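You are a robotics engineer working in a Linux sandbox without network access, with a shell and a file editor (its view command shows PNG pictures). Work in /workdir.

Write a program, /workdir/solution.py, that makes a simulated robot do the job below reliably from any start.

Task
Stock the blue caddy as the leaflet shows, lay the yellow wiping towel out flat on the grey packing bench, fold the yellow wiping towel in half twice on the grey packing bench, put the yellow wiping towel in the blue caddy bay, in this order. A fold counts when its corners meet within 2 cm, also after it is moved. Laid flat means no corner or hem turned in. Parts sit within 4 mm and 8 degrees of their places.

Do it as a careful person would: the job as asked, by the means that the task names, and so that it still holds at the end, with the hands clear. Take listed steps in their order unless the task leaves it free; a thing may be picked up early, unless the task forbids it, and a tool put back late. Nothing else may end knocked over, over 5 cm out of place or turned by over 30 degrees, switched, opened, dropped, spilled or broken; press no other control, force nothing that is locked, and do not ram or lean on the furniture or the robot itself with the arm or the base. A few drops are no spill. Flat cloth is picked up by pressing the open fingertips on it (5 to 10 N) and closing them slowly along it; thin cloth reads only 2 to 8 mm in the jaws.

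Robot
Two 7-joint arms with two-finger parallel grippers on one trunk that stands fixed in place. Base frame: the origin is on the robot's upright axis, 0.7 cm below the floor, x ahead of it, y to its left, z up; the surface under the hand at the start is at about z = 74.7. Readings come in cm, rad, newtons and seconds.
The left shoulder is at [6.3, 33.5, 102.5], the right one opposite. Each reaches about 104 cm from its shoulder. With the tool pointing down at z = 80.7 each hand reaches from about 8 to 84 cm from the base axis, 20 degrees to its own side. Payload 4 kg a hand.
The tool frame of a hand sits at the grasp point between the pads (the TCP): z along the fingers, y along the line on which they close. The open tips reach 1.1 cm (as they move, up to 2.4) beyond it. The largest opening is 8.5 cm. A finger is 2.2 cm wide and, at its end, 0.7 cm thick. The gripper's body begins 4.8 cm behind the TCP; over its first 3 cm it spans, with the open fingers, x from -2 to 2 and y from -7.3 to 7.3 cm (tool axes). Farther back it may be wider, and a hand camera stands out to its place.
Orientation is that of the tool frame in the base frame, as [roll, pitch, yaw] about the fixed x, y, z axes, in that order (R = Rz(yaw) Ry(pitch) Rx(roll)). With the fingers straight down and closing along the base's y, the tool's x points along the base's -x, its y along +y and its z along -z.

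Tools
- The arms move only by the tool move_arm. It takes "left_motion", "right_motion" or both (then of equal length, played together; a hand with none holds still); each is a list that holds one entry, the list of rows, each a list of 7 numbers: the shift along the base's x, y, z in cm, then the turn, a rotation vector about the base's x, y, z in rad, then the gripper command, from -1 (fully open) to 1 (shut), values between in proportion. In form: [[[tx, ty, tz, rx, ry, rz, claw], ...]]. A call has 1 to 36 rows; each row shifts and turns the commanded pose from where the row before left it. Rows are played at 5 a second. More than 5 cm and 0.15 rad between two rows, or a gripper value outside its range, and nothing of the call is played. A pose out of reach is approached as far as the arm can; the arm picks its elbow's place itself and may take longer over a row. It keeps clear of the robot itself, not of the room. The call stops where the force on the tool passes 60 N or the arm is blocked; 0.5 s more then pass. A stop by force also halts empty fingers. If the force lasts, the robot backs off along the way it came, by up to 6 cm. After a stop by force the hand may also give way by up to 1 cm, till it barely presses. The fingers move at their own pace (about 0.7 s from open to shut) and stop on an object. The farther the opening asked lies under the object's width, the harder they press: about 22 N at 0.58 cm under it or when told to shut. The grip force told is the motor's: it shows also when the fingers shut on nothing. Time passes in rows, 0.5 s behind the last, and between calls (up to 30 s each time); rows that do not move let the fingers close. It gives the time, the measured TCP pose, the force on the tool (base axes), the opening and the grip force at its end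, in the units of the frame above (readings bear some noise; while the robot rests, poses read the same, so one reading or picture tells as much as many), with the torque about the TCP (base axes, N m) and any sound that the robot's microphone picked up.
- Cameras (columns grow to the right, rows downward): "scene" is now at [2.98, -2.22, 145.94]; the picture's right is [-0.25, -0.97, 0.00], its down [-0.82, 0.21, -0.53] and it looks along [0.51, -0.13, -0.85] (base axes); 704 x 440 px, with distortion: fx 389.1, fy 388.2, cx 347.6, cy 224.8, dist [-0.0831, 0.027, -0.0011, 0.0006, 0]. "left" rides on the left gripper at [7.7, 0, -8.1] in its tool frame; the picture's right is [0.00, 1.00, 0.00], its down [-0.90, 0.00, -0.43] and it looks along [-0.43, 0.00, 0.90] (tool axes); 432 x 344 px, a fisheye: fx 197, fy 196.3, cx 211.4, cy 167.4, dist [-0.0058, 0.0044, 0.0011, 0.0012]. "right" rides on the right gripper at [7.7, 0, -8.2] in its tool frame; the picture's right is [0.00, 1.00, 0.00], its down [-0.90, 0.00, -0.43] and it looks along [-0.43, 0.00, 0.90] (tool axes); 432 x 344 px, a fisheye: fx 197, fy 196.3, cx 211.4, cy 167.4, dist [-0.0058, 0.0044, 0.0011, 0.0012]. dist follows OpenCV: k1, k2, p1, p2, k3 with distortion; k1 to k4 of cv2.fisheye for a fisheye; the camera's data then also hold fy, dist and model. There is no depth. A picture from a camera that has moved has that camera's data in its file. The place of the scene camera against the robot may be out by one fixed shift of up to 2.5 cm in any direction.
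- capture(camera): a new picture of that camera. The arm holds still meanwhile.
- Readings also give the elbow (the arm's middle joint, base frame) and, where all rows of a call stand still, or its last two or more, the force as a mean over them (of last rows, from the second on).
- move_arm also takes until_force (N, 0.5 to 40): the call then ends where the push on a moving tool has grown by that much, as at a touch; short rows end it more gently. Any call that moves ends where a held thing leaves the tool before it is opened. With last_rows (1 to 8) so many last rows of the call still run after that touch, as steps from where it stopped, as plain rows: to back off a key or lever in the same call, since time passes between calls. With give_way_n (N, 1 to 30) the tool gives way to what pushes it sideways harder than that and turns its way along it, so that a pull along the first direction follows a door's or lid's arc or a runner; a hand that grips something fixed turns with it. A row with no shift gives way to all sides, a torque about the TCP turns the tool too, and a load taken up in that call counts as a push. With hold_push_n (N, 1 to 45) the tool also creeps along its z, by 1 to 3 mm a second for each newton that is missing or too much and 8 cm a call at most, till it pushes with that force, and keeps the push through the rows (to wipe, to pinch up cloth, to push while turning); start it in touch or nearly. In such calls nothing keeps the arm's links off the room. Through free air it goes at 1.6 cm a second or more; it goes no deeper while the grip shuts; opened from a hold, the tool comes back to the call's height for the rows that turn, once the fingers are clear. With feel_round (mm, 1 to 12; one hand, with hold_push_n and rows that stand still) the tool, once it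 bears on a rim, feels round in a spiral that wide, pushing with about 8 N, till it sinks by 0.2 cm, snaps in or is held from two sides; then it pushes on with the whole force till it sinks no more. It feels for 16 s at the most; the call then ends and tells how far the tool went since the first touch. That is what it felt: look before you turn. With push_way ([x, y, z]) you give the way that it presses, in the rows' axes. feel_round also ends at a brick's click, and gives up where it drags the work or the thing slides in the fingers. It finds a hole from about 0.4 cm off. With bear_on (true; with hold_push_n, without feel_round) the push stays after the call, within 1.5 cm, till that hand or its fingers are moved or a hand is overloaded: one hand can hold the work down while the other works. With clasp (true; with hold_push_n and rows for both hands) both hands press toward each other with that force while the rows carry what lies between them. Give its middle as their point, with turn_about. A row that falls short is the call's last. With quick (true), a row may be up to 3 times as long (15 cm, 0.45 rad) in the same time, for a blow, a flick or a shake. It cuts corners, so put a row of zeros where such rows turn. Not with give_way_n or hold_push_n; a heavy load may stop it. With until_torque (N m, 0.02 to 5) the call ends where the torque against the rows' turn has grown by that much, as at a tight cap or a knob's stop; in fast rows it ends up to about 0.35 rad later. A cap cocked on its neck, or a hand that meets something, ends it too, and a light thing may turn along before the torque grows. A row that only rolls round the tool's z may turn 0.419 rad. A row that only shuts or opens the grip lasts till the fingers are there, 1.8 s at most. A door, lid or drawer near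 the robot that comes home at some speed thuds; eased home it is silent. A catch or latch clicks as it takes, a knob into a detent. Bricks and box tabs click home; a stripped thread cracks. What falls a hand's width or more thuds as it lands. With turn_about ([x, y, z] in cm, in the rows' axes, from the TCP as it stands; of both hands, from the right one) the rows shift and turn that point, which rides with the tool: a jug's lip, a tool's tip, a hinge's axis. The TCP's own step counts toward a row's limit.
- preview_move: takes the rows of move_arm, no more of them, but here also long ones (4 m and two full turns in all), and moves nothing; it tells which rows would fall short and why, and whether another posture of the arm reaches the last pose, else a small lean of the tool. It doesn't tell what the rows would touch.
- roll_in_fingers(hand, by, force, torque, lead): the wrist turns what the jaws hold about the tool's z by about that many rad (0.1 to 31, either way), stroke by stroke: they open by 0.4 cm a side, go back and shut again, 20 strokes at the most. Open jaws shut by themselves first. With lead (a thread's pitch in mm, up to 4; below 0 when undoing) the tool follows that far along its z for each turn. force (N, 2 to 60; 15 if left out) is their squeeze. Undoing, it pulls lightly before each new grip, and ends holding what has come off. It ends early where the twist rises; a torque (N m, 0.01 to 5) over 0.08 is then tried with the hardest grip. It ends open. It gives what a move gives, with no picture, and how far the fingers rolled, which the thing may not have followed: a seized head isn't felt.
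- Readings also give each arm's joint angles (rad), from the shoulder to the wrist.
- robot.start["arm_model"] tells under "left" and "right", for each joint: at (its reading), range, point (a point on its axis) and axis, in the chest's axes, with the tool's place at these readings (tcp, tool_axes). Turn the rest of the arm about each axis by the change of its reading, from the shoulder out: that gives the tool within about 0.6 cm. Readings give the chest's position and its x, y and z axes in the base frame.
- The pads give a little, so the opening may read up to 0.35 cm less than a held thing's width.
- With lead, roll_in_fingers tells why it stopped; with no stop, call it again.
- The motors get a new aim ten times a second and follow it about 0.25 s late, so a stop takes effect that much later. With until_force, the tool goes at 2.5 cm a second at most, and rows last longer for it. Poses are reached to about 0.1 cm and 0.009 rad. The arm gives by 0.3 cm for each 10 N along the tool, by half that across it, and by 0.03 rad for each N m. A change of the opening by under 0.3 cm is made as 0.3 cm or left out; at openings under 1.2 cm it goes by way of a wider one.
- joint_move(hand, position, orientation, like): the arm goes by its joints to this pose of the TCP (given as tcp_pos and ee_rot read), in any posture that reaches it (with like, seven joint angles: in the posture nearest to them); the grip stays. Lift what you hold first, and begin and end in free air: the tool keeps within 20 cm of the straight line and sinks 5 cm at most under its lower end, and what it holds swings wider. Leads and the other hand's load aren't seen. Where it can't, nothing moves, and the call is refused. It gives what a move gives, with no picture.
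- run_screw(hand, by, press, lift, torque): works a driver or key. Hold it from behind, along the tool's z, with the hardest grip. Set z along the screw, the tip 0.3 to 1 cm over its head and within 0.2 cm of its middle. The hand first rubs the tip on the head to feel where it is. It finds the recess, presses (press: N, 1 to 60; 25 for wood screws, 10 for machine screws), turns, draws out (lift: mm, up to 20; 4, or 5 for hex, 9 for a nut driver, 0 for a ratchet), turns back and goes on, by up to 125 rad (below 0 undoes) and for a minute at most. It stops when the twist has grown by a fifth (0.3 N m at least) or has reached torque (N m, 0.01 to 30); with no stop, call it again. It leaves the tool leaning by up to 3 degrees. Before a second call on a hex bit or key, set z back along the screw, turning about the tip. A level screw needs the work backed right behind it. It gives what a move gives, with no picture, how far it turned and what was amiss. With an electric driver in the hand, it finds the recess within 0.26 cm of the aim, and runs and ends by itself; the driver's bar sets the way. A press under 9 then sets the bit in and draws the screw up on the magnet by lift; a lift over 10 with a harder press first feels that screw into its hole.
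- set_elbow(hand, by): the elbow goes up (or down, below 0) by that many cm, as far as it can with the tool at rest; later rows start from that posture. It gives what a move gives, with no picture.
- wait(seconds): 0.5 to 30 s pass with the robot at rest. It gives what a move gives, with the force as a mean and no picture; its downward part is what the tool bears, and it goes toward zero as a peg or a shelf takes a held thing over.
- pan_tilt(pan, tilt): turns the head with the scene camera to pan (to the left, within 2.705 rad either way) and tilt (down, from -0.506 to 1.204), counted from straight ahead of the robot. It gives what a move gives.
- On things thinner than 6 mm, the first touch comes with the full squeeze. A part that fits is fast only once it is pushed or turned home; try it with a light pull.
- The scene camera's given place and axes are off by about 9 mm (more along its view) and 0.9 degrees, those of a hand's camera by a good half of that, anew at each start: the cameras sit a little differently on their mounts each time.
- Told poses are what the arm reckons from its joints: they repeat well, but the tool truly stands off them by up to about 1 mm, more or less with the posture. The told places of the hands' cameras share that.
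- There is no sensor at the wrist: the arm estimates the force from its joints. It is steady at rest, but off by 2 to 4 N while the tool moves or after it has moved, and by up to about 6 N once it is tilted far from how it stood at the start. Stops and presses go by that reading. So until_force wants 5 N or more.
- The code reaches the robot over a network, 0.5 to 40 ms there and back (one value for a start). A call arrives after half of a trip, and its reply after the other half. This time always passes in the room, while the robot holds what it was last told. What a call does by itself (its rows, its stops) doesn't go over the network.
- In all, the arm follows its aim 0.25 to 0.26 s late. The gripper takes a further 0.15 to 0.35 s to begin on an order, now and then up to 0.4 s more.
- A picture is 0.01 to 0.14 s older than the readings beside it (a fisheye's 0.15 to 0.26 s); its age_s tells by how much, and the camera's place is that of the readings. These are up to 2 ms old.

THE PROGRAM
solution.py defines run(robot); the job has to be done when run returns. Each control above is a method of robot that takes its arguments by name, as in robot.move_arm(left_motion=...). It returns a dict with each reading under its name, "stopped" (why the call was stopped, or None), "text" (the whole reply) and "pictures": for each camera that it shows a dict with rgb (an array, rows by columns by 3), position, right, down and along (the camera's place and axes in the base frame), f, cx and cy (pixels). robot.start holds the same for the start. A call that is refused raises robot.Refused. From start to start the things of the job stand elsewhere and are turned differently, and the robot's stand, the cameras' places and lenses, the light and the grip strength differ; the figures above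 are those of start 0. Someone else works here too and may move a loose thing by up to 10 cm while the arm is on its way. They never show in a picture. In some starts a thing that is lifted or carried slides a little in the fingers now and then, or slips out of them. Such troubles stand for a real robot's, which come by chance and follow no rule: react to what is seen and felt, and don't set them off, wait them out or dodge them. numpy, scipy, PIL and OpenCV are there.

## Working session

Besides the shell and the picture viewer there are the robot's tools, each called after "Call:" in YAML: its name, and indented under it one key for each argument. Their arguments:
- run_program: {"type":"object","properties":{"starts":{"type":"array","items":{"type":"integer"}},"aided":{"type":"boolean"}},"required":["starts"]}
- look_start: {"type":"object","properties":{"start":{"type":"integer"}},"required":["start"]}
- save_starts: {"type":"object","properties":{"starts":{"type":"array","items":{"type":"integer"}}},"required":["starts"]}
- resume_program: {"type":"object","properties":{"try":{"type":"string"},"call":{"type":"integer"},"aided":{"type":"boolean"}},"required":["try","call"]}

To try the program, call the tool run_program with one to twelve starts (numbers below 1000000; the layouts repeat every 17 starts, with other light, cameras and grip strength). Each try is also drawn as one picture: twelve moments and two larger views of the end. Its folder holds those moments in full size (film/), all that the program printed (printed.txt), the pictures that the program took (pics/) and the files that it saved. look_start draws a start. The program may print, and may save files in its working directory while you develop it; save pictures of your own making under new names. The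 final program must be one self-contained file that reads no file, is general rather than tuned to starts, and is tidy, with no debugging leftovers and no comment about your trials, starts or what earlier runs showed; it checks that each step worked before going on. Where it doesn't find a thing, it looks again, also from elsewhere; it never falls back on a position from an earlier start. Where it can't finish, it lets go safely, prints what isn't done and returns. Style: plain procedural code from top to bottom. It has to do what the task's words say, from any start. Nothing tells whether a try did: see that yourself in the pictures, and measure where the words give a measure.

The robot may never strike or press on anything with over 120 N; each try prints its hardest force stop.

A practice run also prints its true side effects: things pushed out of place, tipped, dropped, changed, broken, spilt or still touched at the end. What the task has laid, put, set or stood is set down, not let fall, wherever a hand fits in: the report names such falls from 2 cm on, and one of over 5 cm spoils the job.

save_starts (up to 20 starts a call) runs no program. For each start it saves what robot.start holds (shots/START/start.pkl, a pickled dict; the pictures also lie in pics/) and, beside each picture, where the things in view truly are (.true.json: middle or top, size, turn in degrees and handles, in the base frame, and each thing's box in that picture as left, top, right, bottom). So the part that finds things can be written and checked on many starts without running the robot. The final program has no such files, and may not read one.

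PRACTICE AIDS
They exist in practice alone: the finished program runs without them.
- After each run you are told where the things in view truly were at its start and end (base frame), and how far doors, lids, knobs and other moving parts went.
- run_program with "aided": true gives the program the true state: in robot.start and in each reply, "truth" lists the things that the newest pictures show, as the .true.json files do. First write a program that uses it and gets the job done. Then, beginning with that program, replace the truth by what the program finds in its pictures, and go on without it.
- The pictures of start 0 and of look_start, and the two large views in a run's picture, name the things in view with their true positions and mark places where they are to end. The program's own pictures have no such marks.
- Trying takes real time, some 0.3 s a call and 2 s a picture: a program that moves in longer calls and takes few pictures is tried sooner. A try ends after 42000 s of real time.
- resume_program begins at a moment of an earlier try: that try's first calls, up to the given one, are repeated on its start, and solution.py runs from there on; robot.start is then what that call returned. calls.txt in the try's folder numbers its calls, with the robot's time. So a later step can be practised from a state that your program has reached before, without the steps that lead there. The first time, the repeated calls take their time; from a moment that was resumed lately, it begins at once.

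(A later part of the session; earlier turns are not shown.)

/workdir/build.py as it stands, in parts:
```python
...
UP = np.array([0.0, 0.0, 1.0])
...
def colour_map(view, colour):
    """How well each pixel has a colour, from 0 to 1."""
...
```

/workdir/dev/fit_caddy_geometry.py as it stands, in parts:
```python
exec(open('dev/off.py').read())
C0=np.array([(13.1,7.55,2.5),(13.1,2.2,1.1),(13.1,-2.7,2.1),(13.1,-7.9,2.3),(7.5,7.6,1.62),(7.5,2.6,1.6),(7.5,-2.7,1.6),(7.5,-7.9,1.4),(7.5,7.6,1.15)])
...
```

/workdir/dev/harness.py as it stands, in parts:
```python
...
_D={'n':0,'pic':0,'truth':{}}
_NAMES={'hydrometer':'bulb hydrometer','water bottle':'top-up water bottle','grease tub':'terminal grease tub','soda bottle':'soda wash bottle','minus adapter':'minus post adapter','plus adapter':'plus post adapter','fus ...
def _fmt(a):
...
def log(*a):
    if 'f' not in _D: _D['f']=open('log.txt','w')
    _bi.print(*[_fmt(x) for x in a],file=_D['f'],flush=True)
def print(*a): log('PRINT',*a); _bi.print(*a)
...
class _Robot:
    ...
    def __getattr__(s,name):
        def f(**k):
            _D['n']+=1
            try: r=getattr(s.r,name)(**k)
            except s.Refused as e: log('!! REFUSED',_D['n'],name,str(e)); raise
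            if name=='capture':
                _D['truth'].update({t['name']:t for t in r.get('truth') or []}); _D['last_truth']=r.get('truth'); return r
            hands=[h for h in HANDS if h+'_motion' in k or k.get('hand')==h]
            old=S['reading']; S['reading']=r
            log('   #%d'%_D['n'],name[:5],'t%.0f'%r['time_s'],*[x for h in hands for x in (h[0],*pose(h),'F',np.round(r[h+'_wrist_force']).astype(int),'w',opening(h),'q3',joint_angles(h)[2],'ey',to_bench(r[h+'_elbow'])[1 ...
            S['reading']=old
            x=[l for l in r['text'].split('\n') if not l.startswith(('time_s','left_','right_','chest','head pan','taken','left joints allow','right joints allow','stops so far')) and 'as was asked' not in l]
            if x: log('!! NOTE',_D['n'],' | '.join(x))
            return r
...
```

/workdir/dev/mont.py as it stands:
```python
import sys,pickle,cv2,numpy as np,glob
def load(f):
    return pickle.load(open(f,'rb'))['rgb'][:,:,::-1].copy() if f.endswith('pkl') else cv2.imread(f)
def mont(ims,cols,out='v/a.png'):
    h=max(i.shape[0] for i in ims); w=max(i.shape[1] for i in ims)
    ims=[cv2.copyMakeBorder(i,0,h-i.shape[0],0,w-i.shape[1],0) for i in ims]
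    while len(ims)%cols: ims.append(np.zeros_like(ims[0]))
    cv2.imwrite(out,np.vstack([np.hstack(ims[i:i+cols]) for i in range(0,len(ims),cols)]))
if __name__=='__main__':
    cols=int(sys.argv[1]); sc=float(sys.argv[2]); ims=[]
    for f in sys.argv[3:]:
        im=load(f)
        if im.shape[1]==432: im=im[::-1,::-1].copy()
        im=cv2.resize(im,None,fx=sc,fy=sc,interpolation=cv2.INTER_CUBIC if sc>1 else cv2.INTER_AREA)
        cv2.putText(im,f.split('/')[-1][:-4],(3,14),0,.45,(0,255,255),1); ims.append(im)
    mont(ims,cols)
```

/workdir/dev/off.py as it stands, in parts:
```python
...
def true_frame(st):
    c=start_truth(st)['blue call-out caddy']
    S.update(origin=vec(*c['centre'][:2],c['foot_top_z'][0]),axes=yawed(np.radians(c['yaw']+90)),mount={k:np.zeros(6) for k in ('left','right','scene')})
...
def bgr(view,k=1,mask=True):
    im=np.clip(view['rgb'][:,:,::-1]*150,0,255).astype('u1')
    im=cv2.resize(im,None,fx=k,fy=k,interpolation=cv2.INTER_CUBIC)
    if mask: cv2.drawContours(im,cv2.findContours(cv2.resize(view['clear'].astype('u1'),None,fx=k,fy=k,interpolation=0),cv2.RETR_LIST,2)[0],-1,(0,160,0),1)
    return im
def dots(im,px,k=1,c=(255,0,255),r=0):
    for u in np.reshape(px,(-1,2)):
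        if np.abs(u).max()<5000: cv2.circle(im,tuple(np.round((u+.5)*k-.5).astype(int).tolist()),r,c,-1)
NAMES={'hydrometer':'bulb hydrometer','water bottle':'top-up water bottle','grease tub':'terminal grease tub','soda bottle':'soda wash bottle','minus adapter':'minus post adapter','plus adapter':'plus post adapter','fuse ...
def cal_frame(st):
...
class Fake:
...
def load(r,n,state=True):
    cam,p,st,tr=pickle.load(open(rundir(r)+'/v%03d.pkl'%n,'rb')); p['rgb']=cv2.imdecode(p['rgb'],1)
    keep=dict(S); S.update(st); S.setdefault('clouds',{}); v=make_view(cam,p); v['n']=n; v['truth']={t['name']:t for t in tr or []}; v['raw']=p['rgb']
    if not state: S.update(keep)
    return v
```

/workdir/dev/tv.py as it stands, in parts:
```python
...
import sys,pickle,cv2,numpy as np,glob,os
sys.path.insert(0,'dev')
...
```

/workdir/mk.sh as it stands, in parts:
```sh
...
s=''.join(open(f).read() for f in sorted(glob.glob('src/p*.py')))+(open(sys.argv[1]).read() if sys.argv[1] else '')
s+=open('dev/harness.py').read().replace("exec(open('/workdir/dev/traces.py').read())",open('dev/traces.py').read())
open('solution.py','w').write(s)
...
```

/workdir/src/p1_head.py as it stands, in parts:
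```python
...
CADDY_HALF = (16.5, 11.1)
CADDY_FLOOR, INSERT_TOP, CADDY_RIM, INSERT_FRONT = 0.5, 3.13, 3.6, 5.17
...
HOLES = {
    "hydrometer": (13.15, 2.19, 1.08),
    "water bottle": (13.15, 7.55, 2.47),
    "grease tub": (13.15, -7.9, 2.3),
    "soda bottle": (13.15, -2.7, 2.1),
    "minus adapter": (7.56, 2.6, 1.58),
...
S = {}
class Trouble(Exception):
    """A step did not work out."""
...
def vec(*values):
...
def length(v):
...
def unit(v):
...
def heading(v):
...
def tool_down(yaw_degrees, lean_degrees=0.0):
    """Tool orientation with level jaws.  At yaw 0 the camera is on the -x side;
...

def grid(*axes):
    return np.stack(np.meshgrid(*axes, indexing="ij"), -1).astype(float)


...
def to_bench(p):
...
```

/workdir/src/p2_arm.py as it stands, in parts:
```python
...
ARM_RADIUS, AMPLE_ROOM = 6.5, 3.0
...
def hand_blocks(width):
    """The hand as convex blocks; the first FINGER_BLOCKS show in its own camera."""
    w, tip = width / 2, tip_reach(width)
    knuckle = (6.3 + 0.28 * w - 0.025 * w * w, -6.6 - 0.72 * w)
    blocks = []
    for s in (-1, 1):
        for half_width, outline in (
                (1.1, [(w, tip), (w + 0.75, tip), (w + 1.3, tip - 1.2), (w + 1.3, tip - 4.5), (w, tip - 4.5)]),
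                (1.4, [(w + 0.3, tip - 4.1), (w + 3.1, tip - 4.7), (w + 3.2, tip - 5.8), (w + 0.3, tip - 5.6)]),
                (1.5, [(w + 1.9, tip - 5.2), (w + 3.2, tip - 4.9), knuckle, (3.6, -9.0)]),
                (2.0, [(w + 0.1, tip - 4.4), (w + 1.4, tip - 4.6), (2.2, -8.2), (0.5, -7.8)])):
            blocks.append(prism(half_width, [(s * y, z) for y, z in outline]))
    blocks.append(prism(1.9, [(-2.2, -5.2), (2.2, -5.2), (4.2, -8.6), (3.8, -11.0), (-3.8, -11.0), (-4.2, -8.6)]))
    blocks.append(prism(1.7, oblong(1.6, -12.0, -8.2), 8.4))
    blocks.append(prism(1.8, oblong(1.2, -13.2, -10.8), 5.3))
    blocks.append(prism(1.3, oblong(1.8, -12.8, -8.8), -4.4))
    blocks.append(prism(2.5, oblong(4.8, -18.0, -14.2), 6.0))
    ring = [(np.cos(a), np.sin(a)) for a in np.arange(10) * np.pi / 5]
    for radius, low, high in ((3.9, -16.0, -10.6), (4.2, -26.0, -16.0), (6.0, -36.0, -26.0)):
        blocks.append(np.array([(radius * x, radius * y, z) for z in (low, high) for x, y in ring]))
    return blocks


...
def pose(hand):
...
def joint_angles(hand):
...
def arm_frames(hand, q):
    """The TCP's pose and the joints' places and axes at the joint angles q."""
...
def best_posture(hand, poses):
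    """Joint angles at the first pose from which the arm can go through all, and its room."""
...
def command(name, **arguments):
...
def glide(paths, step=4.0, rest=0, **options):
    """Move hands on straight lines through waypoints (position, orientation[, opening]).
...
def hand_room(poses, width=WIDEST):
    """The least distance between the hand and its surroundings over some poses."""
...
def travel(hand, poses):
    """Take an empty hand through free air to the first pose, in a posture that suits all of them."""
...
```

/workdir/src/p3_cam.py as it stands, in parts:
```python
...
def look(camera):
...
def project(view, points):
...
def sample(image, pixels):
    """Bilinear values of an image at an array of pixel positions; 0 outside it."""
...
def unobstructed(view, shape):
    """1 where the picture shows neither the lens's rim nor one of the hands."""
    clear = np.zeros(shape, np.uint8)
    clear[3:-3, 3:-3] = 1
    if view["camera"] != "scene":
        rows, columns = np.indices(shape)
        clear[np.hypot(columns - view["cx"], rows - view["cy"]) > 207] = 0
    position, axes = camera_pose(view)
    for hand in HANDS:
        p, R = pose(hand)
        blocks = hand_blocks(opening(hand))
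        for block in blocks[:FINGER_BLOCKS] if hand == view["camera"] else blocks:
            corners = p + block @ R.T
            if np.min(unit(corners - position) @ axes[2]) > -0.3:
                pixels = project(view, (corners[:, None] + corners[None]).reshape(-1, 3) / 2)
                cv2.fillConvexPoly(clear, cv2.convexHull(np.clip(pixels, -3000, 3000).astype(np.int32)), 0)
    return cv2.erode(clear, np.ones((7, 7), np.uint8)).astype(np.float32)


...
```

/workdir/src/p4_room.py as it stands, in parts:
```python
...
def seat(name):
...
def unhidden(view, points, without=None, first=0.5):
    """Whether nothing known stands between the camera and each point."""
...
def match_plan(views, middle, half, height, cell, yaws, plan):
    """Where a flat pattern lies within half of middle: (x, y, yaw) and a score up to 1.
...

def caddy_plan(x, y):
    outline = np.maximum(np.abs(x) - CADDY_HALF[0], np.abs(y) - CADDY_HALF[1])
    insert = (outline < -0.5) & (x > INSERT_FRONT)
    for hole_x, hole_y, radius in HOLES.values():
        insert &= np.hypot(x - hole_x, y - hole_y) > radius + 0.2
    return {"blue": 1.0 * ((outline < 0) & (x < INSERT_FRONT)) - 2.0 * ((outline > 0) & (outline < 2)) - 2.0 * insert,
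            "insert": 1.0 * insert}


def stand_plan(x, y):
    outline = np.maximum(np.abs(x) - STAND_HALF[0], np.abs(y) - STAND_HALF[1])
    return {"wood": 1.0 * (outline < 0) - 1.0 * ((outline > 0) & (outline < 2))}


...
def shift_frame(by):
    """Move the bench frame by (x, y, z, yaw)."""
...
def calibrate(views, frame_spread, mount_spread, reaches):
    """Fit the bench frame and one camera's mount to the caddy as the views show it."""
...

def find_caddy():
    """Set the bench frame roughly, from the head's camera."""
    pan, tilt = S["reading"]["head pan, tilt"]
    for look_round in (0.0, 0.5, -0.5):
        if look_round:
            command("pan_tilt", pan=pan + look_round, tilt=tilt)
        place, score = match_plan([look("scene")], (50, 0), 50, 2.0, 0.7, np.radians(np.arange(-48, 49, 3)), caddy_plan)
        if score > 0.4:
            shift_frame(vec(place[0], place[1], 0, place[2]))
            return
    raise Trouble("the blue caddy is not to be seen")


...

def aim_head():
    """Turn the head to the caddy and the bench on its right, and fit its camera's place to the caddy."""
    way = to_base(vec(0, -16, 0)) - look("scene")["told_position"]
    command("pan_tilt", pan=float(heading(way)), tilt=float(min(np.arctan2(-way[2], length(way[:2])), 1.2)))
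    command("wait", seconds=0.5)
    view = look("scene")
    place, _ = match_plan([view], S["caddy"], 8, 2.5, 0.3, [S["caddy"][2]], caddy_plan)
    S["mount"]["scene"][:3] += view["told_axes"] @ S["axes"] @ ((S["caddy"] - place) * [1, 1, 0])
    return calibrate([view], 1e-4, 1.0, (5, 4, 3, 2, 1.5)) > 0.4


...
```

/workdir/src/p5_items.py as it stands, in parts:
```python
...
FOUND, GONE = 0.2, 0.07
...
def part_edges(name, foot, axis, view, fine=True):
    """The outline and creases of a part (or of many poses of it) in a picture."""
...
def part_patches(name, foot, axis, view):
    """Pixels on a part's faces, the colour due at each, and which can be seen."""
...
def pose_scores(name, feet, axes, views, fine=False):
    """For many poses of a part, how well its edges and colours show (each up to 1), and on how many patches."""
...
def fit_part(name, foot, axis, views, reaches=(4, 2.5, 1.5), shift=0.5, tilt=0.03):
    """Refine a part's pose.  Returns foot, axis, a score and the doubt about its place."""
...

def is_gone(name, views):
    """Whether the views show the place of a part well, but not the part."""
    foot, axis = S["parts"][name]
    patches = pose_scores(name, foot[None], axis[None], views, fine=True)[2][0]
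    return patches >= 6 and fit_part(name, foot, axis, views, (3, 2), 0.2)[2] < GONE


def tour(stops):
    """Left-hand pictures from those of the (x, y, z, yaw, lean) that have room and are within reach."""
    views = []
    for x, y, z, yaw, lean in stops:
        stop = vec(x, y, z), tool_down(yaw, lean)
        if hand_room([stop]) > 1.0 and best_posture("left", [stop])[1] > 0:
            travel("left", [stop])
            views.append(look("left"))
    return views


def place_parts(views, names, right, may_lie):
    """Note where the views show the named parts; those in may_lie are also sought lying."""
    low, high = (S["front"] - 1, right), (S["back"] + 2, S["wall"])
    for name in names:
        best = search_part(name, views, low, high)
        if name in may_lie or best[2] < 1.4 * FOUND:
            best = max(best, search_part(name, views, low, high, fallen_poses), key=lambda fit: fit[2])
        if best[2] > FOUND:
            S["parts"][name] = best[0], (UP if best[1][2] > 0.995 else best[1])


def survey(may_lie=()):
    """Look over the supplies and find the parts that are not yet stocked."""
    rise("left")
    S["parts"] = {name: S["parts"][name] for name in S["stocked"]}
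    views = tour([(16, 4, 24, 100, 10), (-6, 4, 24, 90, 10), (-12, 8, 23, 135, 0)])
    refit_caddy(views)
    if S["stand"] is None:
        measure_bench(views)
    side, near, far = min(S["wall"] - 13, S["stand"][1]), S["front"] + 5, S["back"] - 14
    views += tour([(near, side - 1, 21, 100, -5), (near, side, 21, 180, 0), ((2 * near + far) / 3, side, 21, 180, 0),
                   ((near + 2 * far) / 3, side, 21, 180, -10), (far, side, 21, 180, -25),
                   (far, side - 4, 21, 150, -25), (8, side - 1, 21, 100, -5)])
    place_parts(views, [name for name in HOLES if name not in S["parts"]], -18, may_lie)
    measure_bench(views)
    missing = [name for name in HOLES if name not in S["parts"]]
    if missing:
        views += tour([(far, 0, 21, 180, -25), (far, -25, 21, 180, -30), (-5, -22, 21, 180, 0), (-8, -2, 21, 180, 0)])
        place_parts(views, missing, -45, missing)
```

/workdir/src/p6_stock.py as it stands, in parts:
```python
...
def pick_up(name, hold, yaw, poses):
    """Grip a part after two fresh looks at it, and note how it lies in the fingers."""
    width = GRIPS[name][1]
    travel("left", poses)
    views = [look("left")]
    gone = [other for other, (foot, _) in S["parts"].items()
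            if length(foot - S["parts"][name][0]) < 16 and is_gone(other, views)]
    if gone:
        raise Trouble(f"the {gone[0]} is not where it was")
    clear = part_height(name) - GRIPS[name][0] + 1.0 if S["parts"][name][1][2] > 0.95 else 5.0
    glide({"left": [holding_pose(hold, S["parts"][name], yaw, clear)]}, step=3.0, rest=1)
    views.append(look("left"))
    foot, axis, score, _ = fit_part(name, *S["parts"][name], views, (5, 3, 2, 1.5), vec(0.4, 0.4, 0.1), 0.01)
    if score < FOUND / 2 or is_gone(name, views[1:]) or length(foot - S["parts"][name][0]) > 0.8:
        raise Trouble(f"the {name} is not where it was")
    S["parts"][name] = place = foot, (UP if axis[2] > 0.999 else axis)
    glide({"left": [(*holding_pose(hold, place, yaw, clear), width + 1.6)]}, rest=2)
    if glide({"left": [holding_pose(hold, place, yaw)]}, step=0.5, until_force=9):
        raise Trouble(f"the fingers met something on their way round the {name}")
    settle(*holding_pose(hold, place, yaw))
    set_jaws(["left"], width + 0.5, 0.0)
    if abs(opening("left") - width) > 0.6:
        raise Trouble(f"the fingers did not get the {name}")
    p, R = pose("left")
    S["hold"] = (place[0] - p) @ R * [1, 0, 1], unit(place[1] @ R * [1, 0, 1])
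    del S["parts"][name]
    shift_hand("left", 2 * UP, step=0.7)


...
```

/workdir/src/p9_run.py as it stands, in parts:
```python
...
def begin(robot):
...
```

```bash
cd /workdir && head -12 runs/011_start10/log.txt | cut -c1-100; cat > t.py <<'E'
exec(open('dev/off.py').read())
import re
ims=[]
v=load('011_start10',1); ims.append(bgr(v,.61,False)); print(match_plan([v], (50, 0), 50, 2.0, 0.7, np.radians(np.arange(-48, 49, 3)), caddy_plan))
v=load('011_start10',2); ims.append(bgr(v,1,False)); print(match_plan([v], (0, 0), 15, 2.5, 0.4, np.radians(np.arange(-30, 31, 1.5)), caddy_plan))
ims.append((np.dstack([colour_map(v,'blue'),colour_map(v,'insert'),0*v['clear']])*255).astype('u1'))
for r,name in (('011_start7','grease tub'),('011_start7','minus adapter'),('011_start3','soda bottle')):
    L=open(f'runs/{r}/log.txt').read(); n=int(re.findall(r'pic (\d+) left',L[:L.index('SEAT '+name[:5])])[-1])
    V=[load(r,n),load(r,n+1)]
    for v in V:
        im=bgr(v,2.5); px,_,seen,pts=part_edges(name,seat(name),UP,v); dots(im,px[seen&unhidden(v,pts,name)],2.5,r=1); c=(px.mean(0)*2.5).astype(int)
        ims.append(cv2.getRectSubPix(im,(216,216),tuple(map(float,c)))); print(name,np.ravel(pose_scores(name,seat(name)[None],UP[None],[v],True)))
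ims=ims[:3]+[np.hstack(ims[k:k+2]) for k in (3,5,7)]
mont(ims,3)
E
python3 t.py
```

```text
#1 pic 1 scene
#2 joint t7 r [ 68.82 -53.85 33.98] R(-142,-0,-0) F [-1 0 1] w 8.52 q3 0.04 ey -72.42 
#3 move_ t9 l [-0.09 -0.07 25.96] R(48,-0,0) F [-1 -1 0] w 8.52 q3 0.99 ey -29.17 
#4 joint t20 l [ 0.03 0.02 26.03] R(-180,0,0) F [ 0 -1 1] w 8.52 q3 0.01 ey -26.26 
#5 pic 2 left
#6 move_ t22 l [ 6.01 -0.03 14.95] R(-180,15,-0) F [-1 -1 2] w 8.52 q3 -0.03 ey -19.41 
#7 pic 3 left
#8 move_ t24 l [ 7.93 0. 12.06] R(-180,-20,-0) F [-2 -1 0] w 8.52 q3 -0.40 ey -16.54 
#9 pic 4 left
#10 move_ t27 l [ 8.08 -2.02 11.96] R(-230,-10,0) F [-1 -1 1] w 8.52 q3 -0.47 ey -14.36 
#11 pic 5 left
#12 move_ t29 l [10.01 -0.93 11.96] R(90,-20,-0) F [-1 0 0] w 8.52 q3 -0.63 ey -6.90 
(array([42.  , 45.2 , -0.84]), np.float32(0.68393874))
(array([ 0.6 , -1.  , -0.18]), np.float32(0.7270065))
grease tub [0.53 0.52 6.  ]
grease tub [-0.01  0.02  6.  ]
minus adapter [0.32 0.6  8.  ]
minus adapter [0.01 0.   8.  ]
soda bottle [ 0.6   0.69 16.  ]
soda bottle [-0.07  0.   16.  ]
```

View /workdir/v/a.png

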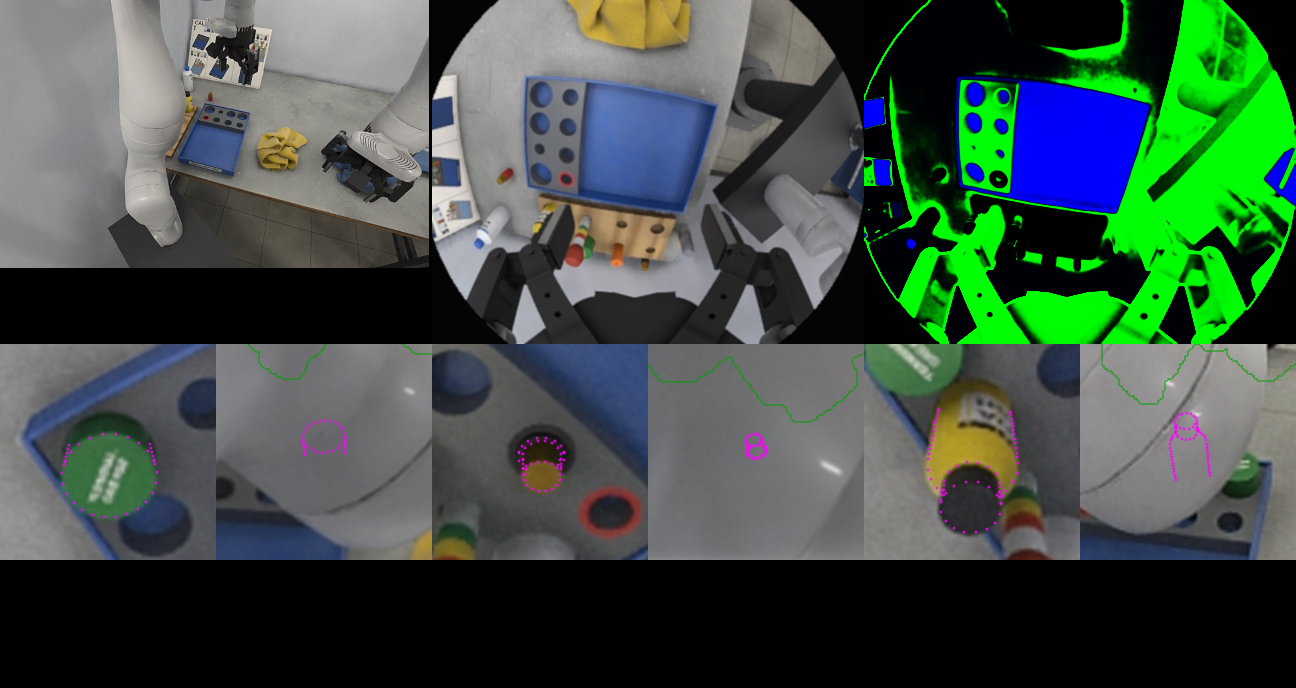

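```bash
cd /workdir && python3 - <<'E'
s=open('src/p3_cam.py').read()
s=s.replace('''neither the lens's rim nor one of the hands''','''neither the lens's rim nor one of the hands or arms''')
s=s.replace('''    return cv2.erode(clear,''','''        joints = arm_frames(hand, joint_angles(hand))[2]
        for middle in np.linspace(joints[:-1], joints[1:], 8).reshape(-1, 3) if view["camera"] == "scene" else ():
            if unit(middle - position) @ axes[2] > 0.4:
                outline = middle + ARM_RADIUS * circle(12) @ np.linalg.svd([middle - position])[2][1:]
                cv2.fillConvexPoly(clear, np.clip(project(view, outline), -3000, 3000).astype(np.int32), 0)
    return cv2.erode(clear,''')
open('src/p3_cam.py','w').write(s)
s=open('src/p1_head.py').read()
s=s.replace('''def grid(''','''def circle(count):
    angles = np.arange(count) * 2 * np.pi / count
    return np.c_[np.cos(angles), np.sin(angles)]


def grid(''')
open('src/p1_head.py','w').write(s)
s=open('src/p2_arm.py').read()
s=s.replace('''    ring = [(np.cos(a), np.sin(a)) for a in np.arange(10) * np.pi / 5]
''','').replace("for x, y in ring]","for x, y in circle(10)]")
open('src/p2_arm.py','w').write(s)
s=open('src/p4_room.py').read()
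a=s.index("def caddy_plan("); b=s.index("def stand_plan(")
s=s[:a]+'''def caddy_plan(x, y):
    outline = np.maximum(np.abs(x) - CADDY_HALF[0], np.abs(y) - CADDY_HALF[1])
    insert, around = (outline < -0.5) & (x > INSERT_FRONT), (outline > 0.5) & (outline < 3)
    for hole_x, hole_y, radius in HOLES.values():
        insert &= np.hypot(x - hole_x, y - hole_y) > radius + 0.2
    blue = (outline < 0) & ~insert
    return {"blue": blue * np.where(x > INSERT_FRONT, 3.0, 1.0) - 2.0 * around - 2.0 * insert,
            "insert": 1.0 * insert - 1.0 * (around & (x > INSERT_FRONT))}


'''+s[b:]
a=s.index("def find_caddy("); b=s.index("def aim_head(")
s=s[:a]+'''def tour(stops):
    """Left-hand pictures from those of the (x, y, z, yaw, lean) that have room and are within reach."""
    views = []
    for x, y, z, yaw, lean in stops:
        stop = vec(x, y, z), tool_down(yaw, lean)
        if hand_room([stop]) > 1.0 and best_posture("left", [stop])[1] > 0:
            travel("left", [stop])
            views.append(look("left"))
    return views


def find_caddy():
    """Put the bench frame roughly under the caddy, from the head's camera."""
    pan, tilt = S["reading"]["head pan, tilt"]
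    for look_round in (0.0, 0.5, -0.5):
        if look_round:
            command("pan_tilt", pan=pan + look_round, tilt=tilt)
        place, score = match_plan([look("scene")], (50, 10), 55, 2.0, 0.5, np.radians(np.arange(-39, 40, 3)), caddy_plan)
        if score > 0.3:
            shift_frame(vec(place[0], place[1], 0, place[2]))
            return
    raise Trouble("the blue caddy is not to be seen")


def measure_frame():
    """Look at the caddy from several sides; this fixes the bench frame and the left camera's mount."""
    glide({"left": [(vec(-3, 0, 28), pose("left")[1])]})
    for yaw in (180, 165, 195, 150):
        views = tour([(-1, 0, 26, yaw, 0)])
        place, _ = match_plan(views, (0, 0), 15, 2.5, 0.4, np.radians(np.arange(-180, 180, 1.5)), caddy_plan)
        shift_frame(vec(place[0], place[1], 0, place[2]))
        if calibrate(views, 1.0, 0.3, (6, 4, 3, 2)) > 0.55:
            break
    else:
        raise Trouble("the caddy's holes are not to be seen")
    for stop in ((4, 0, 15, 180, 12), (8, 0, 12, 180, -20), (8, -2, 12, 130, -10), (10, -1, 12, 90, -20),
                 (8, -3, 12, 90, 20), (9, -1, 12, 50, 0)):
        views += tour([stop])
        if calibrate(views, 1.0, 0.3, (6, 4, 3, 2)) < 0.55 or calibrate(views[-1:], 1e-4, 1e-4, (2,)) < 0.5:
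            return False
    return calibrate(views, 0.5, 0.5, (2, 1.5)) > 0.55


'''+s[b:]
open('src/p4_room.py','w').write(s)
s=open('src/p5_items.py').read()
a=s.index("def tour("); b=s.index("def place_parts(")
s=s[:a]+s[b:]
open('src/p5_items.py','w').write(s)
s=open('dev/harness.py').read()
s=s.replace("            _D['n']+=1\n","            _D['n']+=1\n            if _D['n']>_D.get('limit',700) or _time.time()-_D.setdefault('t0',_time.time())>2400: raise RuntimeError('dev limit')\n")
open('dev/harness.py','w').write(s)
E
cat > t.py <<'E'
exec(open('dev/off.py').read())
import re
o=[]
for st in range(20):
    begin(Fake(st))
    pl,sc=match_plan([look("scene")], (50, 10), 55, 2.0, 0.5, np.radians(np.arange(-180, 180, 3)), caddy_plan)
    true_frame(st); o.append('%.0f/%d/%.2f'%(length(to_bench([*pl[:2],74.2])),np.degrees(pl[2]-heading(S['axes'][:,0])),sc))
print(*o)
for r in ('011_start10','011_start3','011_start7','011_start11','011_start15'):
    v=load(r,2); print([round(float(match_plan([v], (0, 0), 15, 2.5, 0.4, np.radians(a+np.arange(-45, 45, 1.5)), caddy_plan)[1]),2) for a in (0,90,180,270)],end=' ')
L=open('runs/011_start7/log.txt').read(); n=int(re.findall(r'pic (\d+) left',L[:L.index('TROUBLE')])[-1]); ims=[]; name='plus adapter'
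for k in (n-1,n):
    v=load('011_start7',k); print(v['camera'],pose('left')[0],np.ravel(pose_scores(name,S['parts'][name][0][None],UP[None],[v],True)),fit_part(name,*S['parts'][name],[v],(3,2),.2))
    im=bgr(v,4); px,_,seen,pts=part_edges(name,*S['parts'][name],v); dots(im,px[seen&unhidden(v,pts,name)],4,r=1); ims.append(cv2.getRectSubPix(im,(300,300),tuple(map(float,px.mean(0)*4))))
    px,col,seen,_=part_patches(name,*S['parts'][name],v); c=sample(v['rgb'],px[seen]); print(np.c_[c[:,:2]/c.sum(1)[:,None],c.max(1)].T)
ims.append(bgr(load('011_start3',25),.68))
mont(ims,3)
E
python3 t.py
```

```text
3/-1/0.58 3/-1/0.57 1/1/0.58 3/0/0.49 3/2/0.51 2/0/0.57 2/0/0.54 3/0/0.63 3/0/0.55 3/0/0.53 9/-94/0.40 4/1/0.53 1/0/0.60 1/0/0.58 3/0/0.56 3/0/0.52 1/-1/0.54 3/-1/0.56 2/-1/0.59 4/-2/0.51
[0.45, 0.69, 0.39, 0.46] [0.6, 0.42, 0.42, 0.43] [0.62, 0.43, 0.42, 0.44] [0.54, 0.39, 0.4, 0.42] [0.6, 0.41, 0.43, 0.43] left [-0.68 29.41 21.01] [-0.    0.32 12.  ] (array([-1.01, 30.33,  0.01]), array([-0.,  0.,  1.]), 0.1557475897148167, 0.11794386674884025)
[[0.63 0.36 0.67 0.4  0.58 0.42 0.58 0.47 0.49 0.37 0.49 0.46]
 [0.2  0.33 0.18 0.31 0.34 0.29 0.36 0.28 0.38 0.33 0.37 0.37]
 [0.51 0.35 0.67 0.44 0.74 0.63 0.74 0.56 0.77 0.56 0.79 0.74]]
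left [-0.76 29.51  8.32] [ 0.04  0.26 10.  ] (array([-0.87, 30.29,  0.02]), array([-0.,  0.,  1.]), 0.061855656794014426, 0.16649166556391562)
[[0.43 0.43 0.69 0.39 0.56 0.38 0.56 0.35 0.45 0.37 0.44 0.45]
 [0.34 0.34 0.18 0.31 0.36 0.31 0.36 0.33 0.36 0.34 0.36 0.36]
 [0.86 0.92 0.55 0.54 0.68 0.52 0.71 0.62 0.74 0.65 0.71 0.71]]
```

View /workdir/v/a.png

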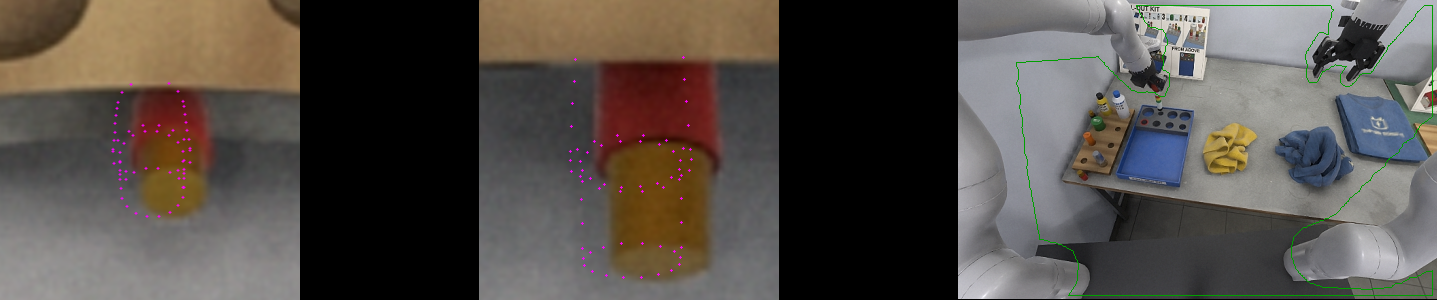

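```bash
cd /workdir && cat > t.py <<'E'
exec(open('dev/off.py').read())
import re
L=open('runs/011_start7/log.txt').read(); n=int(re.findall(r'pic (\d+) left',L[:L.index('TROUBLE')])[-1]); ims=[]; name='plus adapter'
m=int(re.findall(r'pic (\d+) left',L[:L.index('= pick_up plus')])[-1])
for k in (n-1,n,n+2,n+6,n+10,m-1,m,m+1):
    v=load('011_start7',k); t=v['truth'].get(NAMES[name]); c=to_bench(t['centre']); print(k,c,t['tilt'],S['parts'].get(name,[0])[0],S['mount']['left'])
    im=bgr(v,4); px,_,seen,pts=part_edges(name,c-2.4*UP,UP,v); dots(im,px[seen],4,r=1); ims.append(cv2.getRectSubPix(im,(170,260),tuple(map(float,px.mean(0)*4))))
mont(ims,8)
E
python3 t.py
```

```text
59 [-1.24 30.29  2.47] 0 [-0.75 30.31  0.01] [-0.14 -0.34 -0.15 -0.01  0.01 -0.01]
60 [-1.24 30.29  2.47] 0 [-0.75 30.31  0.01] [-0.14 -0.34 -0.15 -0.01  0.01 -0.01]
62 [-1.24 30.29  2.47] 0 0 [-0.14 -0.34 -0.15 -0.01  0.01 -0.01]
66 [-1.24 30.29  2.47] 0 0 [-0.14 -0.34 -0.15 -0.01  0.01 -0.01]
70 [-1.24 30.29  2.47] 0 0 [-0.14 -0.34 -0.15 -0.01  0.01 -0.01]
71 [-1.24 30.29  2.47] 0 [-0.88 30.21  0.05] [-0.14 -0.34 -0.15 -0.01  0.01 -0.01]
72 [-1.24 30.29  2.47] 0 [-0.88 30.21  0.05] [-0.14 -0.34 -0.15 -0.01  0.01 -0.01]
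73 [7.42 7.42 7.97] 1 0 [-0.14 -0.34 -0.15 -0.01  0.01 -0.01]
```

View /workdir/v/a.png

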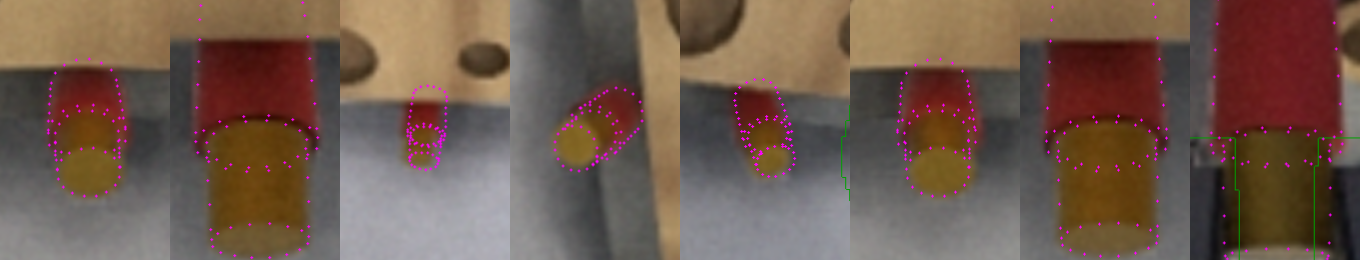

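```bash
cd /workdir && python3 - <<'E'
s=open('src/p5_items.py').read()
a=s.index("def is_gone("); b=s.index("def place_parts(")
s=s[:a]+'''def refind(name, views):
    """Fit a part anew within a centimetre of where it was last seen."""
    foot, axis = S["parts"][name]
    steps = np.arange(-1.05, 1.1, 0.15)
    feet = foot + grid(steps, steps, [0]).reshape(-1, 3)
    edge, colour, _ = pose_scores(name, feet, np.tile(axis, (len(feet), 1)), views)
    doubts = (vec(0.2, 0.2, 0.1), 0.01) if axis[2] > 0.995 else (0.2, 0.06)
    return fit_part(name, feet[np.argmax(edge * (colour + 0.2))], axis, views, (3, 2, 1.5), *doubts)


def is_gone(name, views):
    """Whether the views show the place of a part well, but not the part."""
    foot, axis = S["parts"][name]
    return pose_scores(name, foot[None], axis[None], views, fine=True)[2][0] >= 6 and refind(name, views)[2] < GONE


'''+s[b:]
open('src/p5_items.py','w').write(s)
s=open('src/p6_stock.py').read()
s=s.replace('''    foot, axis, score, _ = fit_part(name, *S["parts"][name], views, (5, 3, 2, 1.5), vec(0.4, 0.4, 0.1), 0.01)
    if score < FOUND / 2 or is_gone(name, views[1:]) or length(foot - S["parts"][name][0]) > 0.8:''','''    foot, axis, score, _ = refind(name, views)
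    if score < FOUND / 2 or is_gone(name, views[1:]) or length(foot - S["parts"][name][0]) > 1.0:''')
open('src/p6_stock.py','w').write(s)
E
cat > t.py <<'E'
exec(open('dev/off.py').read())
begin(Fake(10)); print(match_plan([look("scene")], (50, 10), 55, 2.0, 0.5, np.radians(np.arange(-39, 40, 3)), caddy_plan))
E
python3 t.py; ls runs/00{3,4,5}*/s0* | sed 's/runs.//;s/_start0.//;s/.pkl//' | tr '\n' ' '; cat dev/e2.py dev/e3.py dev/e4.py; python3 dev/tv.py 3 4; cp v/a.png v/b.png; python3 dev/tv.py 5 4
```

```text
(array([45.5 , 49.5 ,  0.37]), np.float32(0.3973408))
003s001_start_scene 003s002_top_right 003s003_top_right 003s004_over_left 003s005_over_right 003s006_touch_left 003s007_touch_right 003s008_shut_left 003s009_shut_right 003s010_up_scene 003s011_spread_scene 003s012_spread_scene 003s013_spread_scene 003s014_spread_scene 003s015_spread_left 003s016_spread_right 004s001_start_scene 004s002_over_right 004s003_touch_right 004s004_shut_right 004s005_up_scene 004s006_y90_left 004s007_y120_left 004s008_y150_left 004s009_y180_left 004s010_y210_left 004s011_y240_left 004s012_y270_left 004s013_y300_left 004s014_up2_scene 005s001_start_scene 005s002_up_scene 005s003_kite_scene 005s004_kite_left 005s005_tri0_scene 005s006_tri1_scene 005s007_tri1_left 005s008_tri2_scene 005s009_tri3_scene 005s010_tri3_left def run(robot):
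    begin(robot); frame(); t=time.time()
    c=tw('start')
    move(left=(W(0,10,28),D(-90),claw(4)),right=(W(4,-27,14),D(0,-20),-1),hold=1); tw('top','right')
    move(right=(W(4,-27,14),D(90,-20),-1),hold=1); tw('top','right')
    C,Dd=c[2],c[3]
    move(left=(W(C[0]+1,C[1]-1,12),D(-90,15),claw(4)),right=(W(Dd[0]-.5,Dd[1]+1.5,12),D(90,15),claw(4)),hold=1); sh(); tw('over','left'); tw('over','right')
    move(left=(W(C[0]+1,C[1]-1,1.5),None,None),step=.5,opts=dict(until_force=6)); sh('touch')
    move(right=(W(Dd[0]-.5,Dd[1]+1.5,1.5),None,None),step=.5,opts=dict(until_force=6)); sh('touch')
    tw('touch','left'); tw('touch','right')
    move(left=[(None,None,claw(w)) for w in (3.3,2.6,2,1.3,0)],right=[(None,None,claw(w)) for w in (3.3,2.6,2,1.3,0)],hold=2); sh('shut')
    tw('shut','left'); tw('shut','right')
    move(left=(W(-5,-20,36),None,None),right=(W(-5,-36,36),None,None),step=3,hold=2); sh('up'); tw('up')
    for d in (10,12,13,14):
        move(left=(W(-5,-28+d,36),None,None),right=(W(-5,-28-d,36),None,None),step=1,hold=2); sh('spread'); tw('spread')
    tw('spread','left'); tw('spread','right')
    print(time.time()-t)
def run(robot):
    setup(robot); t=time.time()
    c=tw('start')
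    jmove('left',W(-5,5,32),D(-90,40)); sh()
    jmove('right',W(5,-36,28),D(120,0)); sh()
    Dd=c[3]
    move(right=(W(Dd[0]-.0,Dd[1]+1.2,8),D(90,10),claw(4)),hold=1); sh(); tw('over','right')
    move(right=(W(Dd[0]-.0,Dd[1]+1.2,1.5),None,None),step=.5,opts=dict(until_force=6)); sh('touch')
    tw('touch','right')
    move(right=[(None,None,claw(w)) for w in (3.3,2.6,2,1.3,0)],hold=2); sh('shut')
    tw('shut','right')
    move(right=[(W(4,-30,25),D(90,0),None),(W(-2,-28,46),D(90,0),None)],step=3,hold=5); sh('up'); tw('up')
    move(left=(W(-2,-8,24),D(-90,45),-1),hold=1);sh()
    for y in (90,120,150,180,210,240,270,300):
        move(right=(None,D(y),None),hold=3); tw(f'y{y}','left')
    tw('up2')
    print(time.time()-t)
def run(robot):
    setup(robot); t=time.time()
    c=tw('start')
    jmove('left',W(0,5,32),D(-90,0)); jmove('right',W(5,-36,28),D(120,0))
    pinch('right',c[3][:2]+[0,1.2],D(90,10))
    move(right=[(W(4,-30,25),D(90,0),None),(W(10,-25,50),D(90,0),None)],step=3,hold=5); tw('up')
    move(right=[(W(12,-24,46),D(90,0),None),(W(-8,-34,24),D(90,0),None),(W(-16,-38,17),D(90,0),None)],step=2,hold=2); c=tw('kite')
    B=c[1][:2]; d=U(LP('right')[:2]-B); e=Rz(np.radians(45))[:2,:2]@d; n=Rz(np.radians(-45))[:2,:2]@d
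    P=B+6*e+1.2*n
    move(left=(W(*P,16),D(-110,0),claw(4)),hold=1); tw('kite','left')
    pinch('left',P,D(-110,10))
    move(left=(W(4,-16,32),None,None),right=(W(-17,-38,32),None,None),step=2,hold=2); tw('tri0'); sh()
    move(left=(W(8,-13,32),None,None),right=(W(-18,-39,32),None,None),step=1,hold=2); tw('tri1'); sh(); tw('tri1','left')
    a,b=np.array([10,-16]),np.array([-16,-42]); v=U([-1,1])
    move(left=[(W(*(a+v*s),z),None,None) for s,z in ((19,32),(19,27),(0,4))],right=[(W(*(b+v*s),z),None,None) for s,z in ((19,32),(19,27),(0,4))],step=1.5,hold=2); tw('tri2'); sh()
    move(left=[(None,None,claw(4)),up('left',16)]); move(left=(W(-10,-15,20),D(-90,-10),None),hold=1); c=tw('tri3'); tw('tri3','left')
    print(time.time()-t)
```

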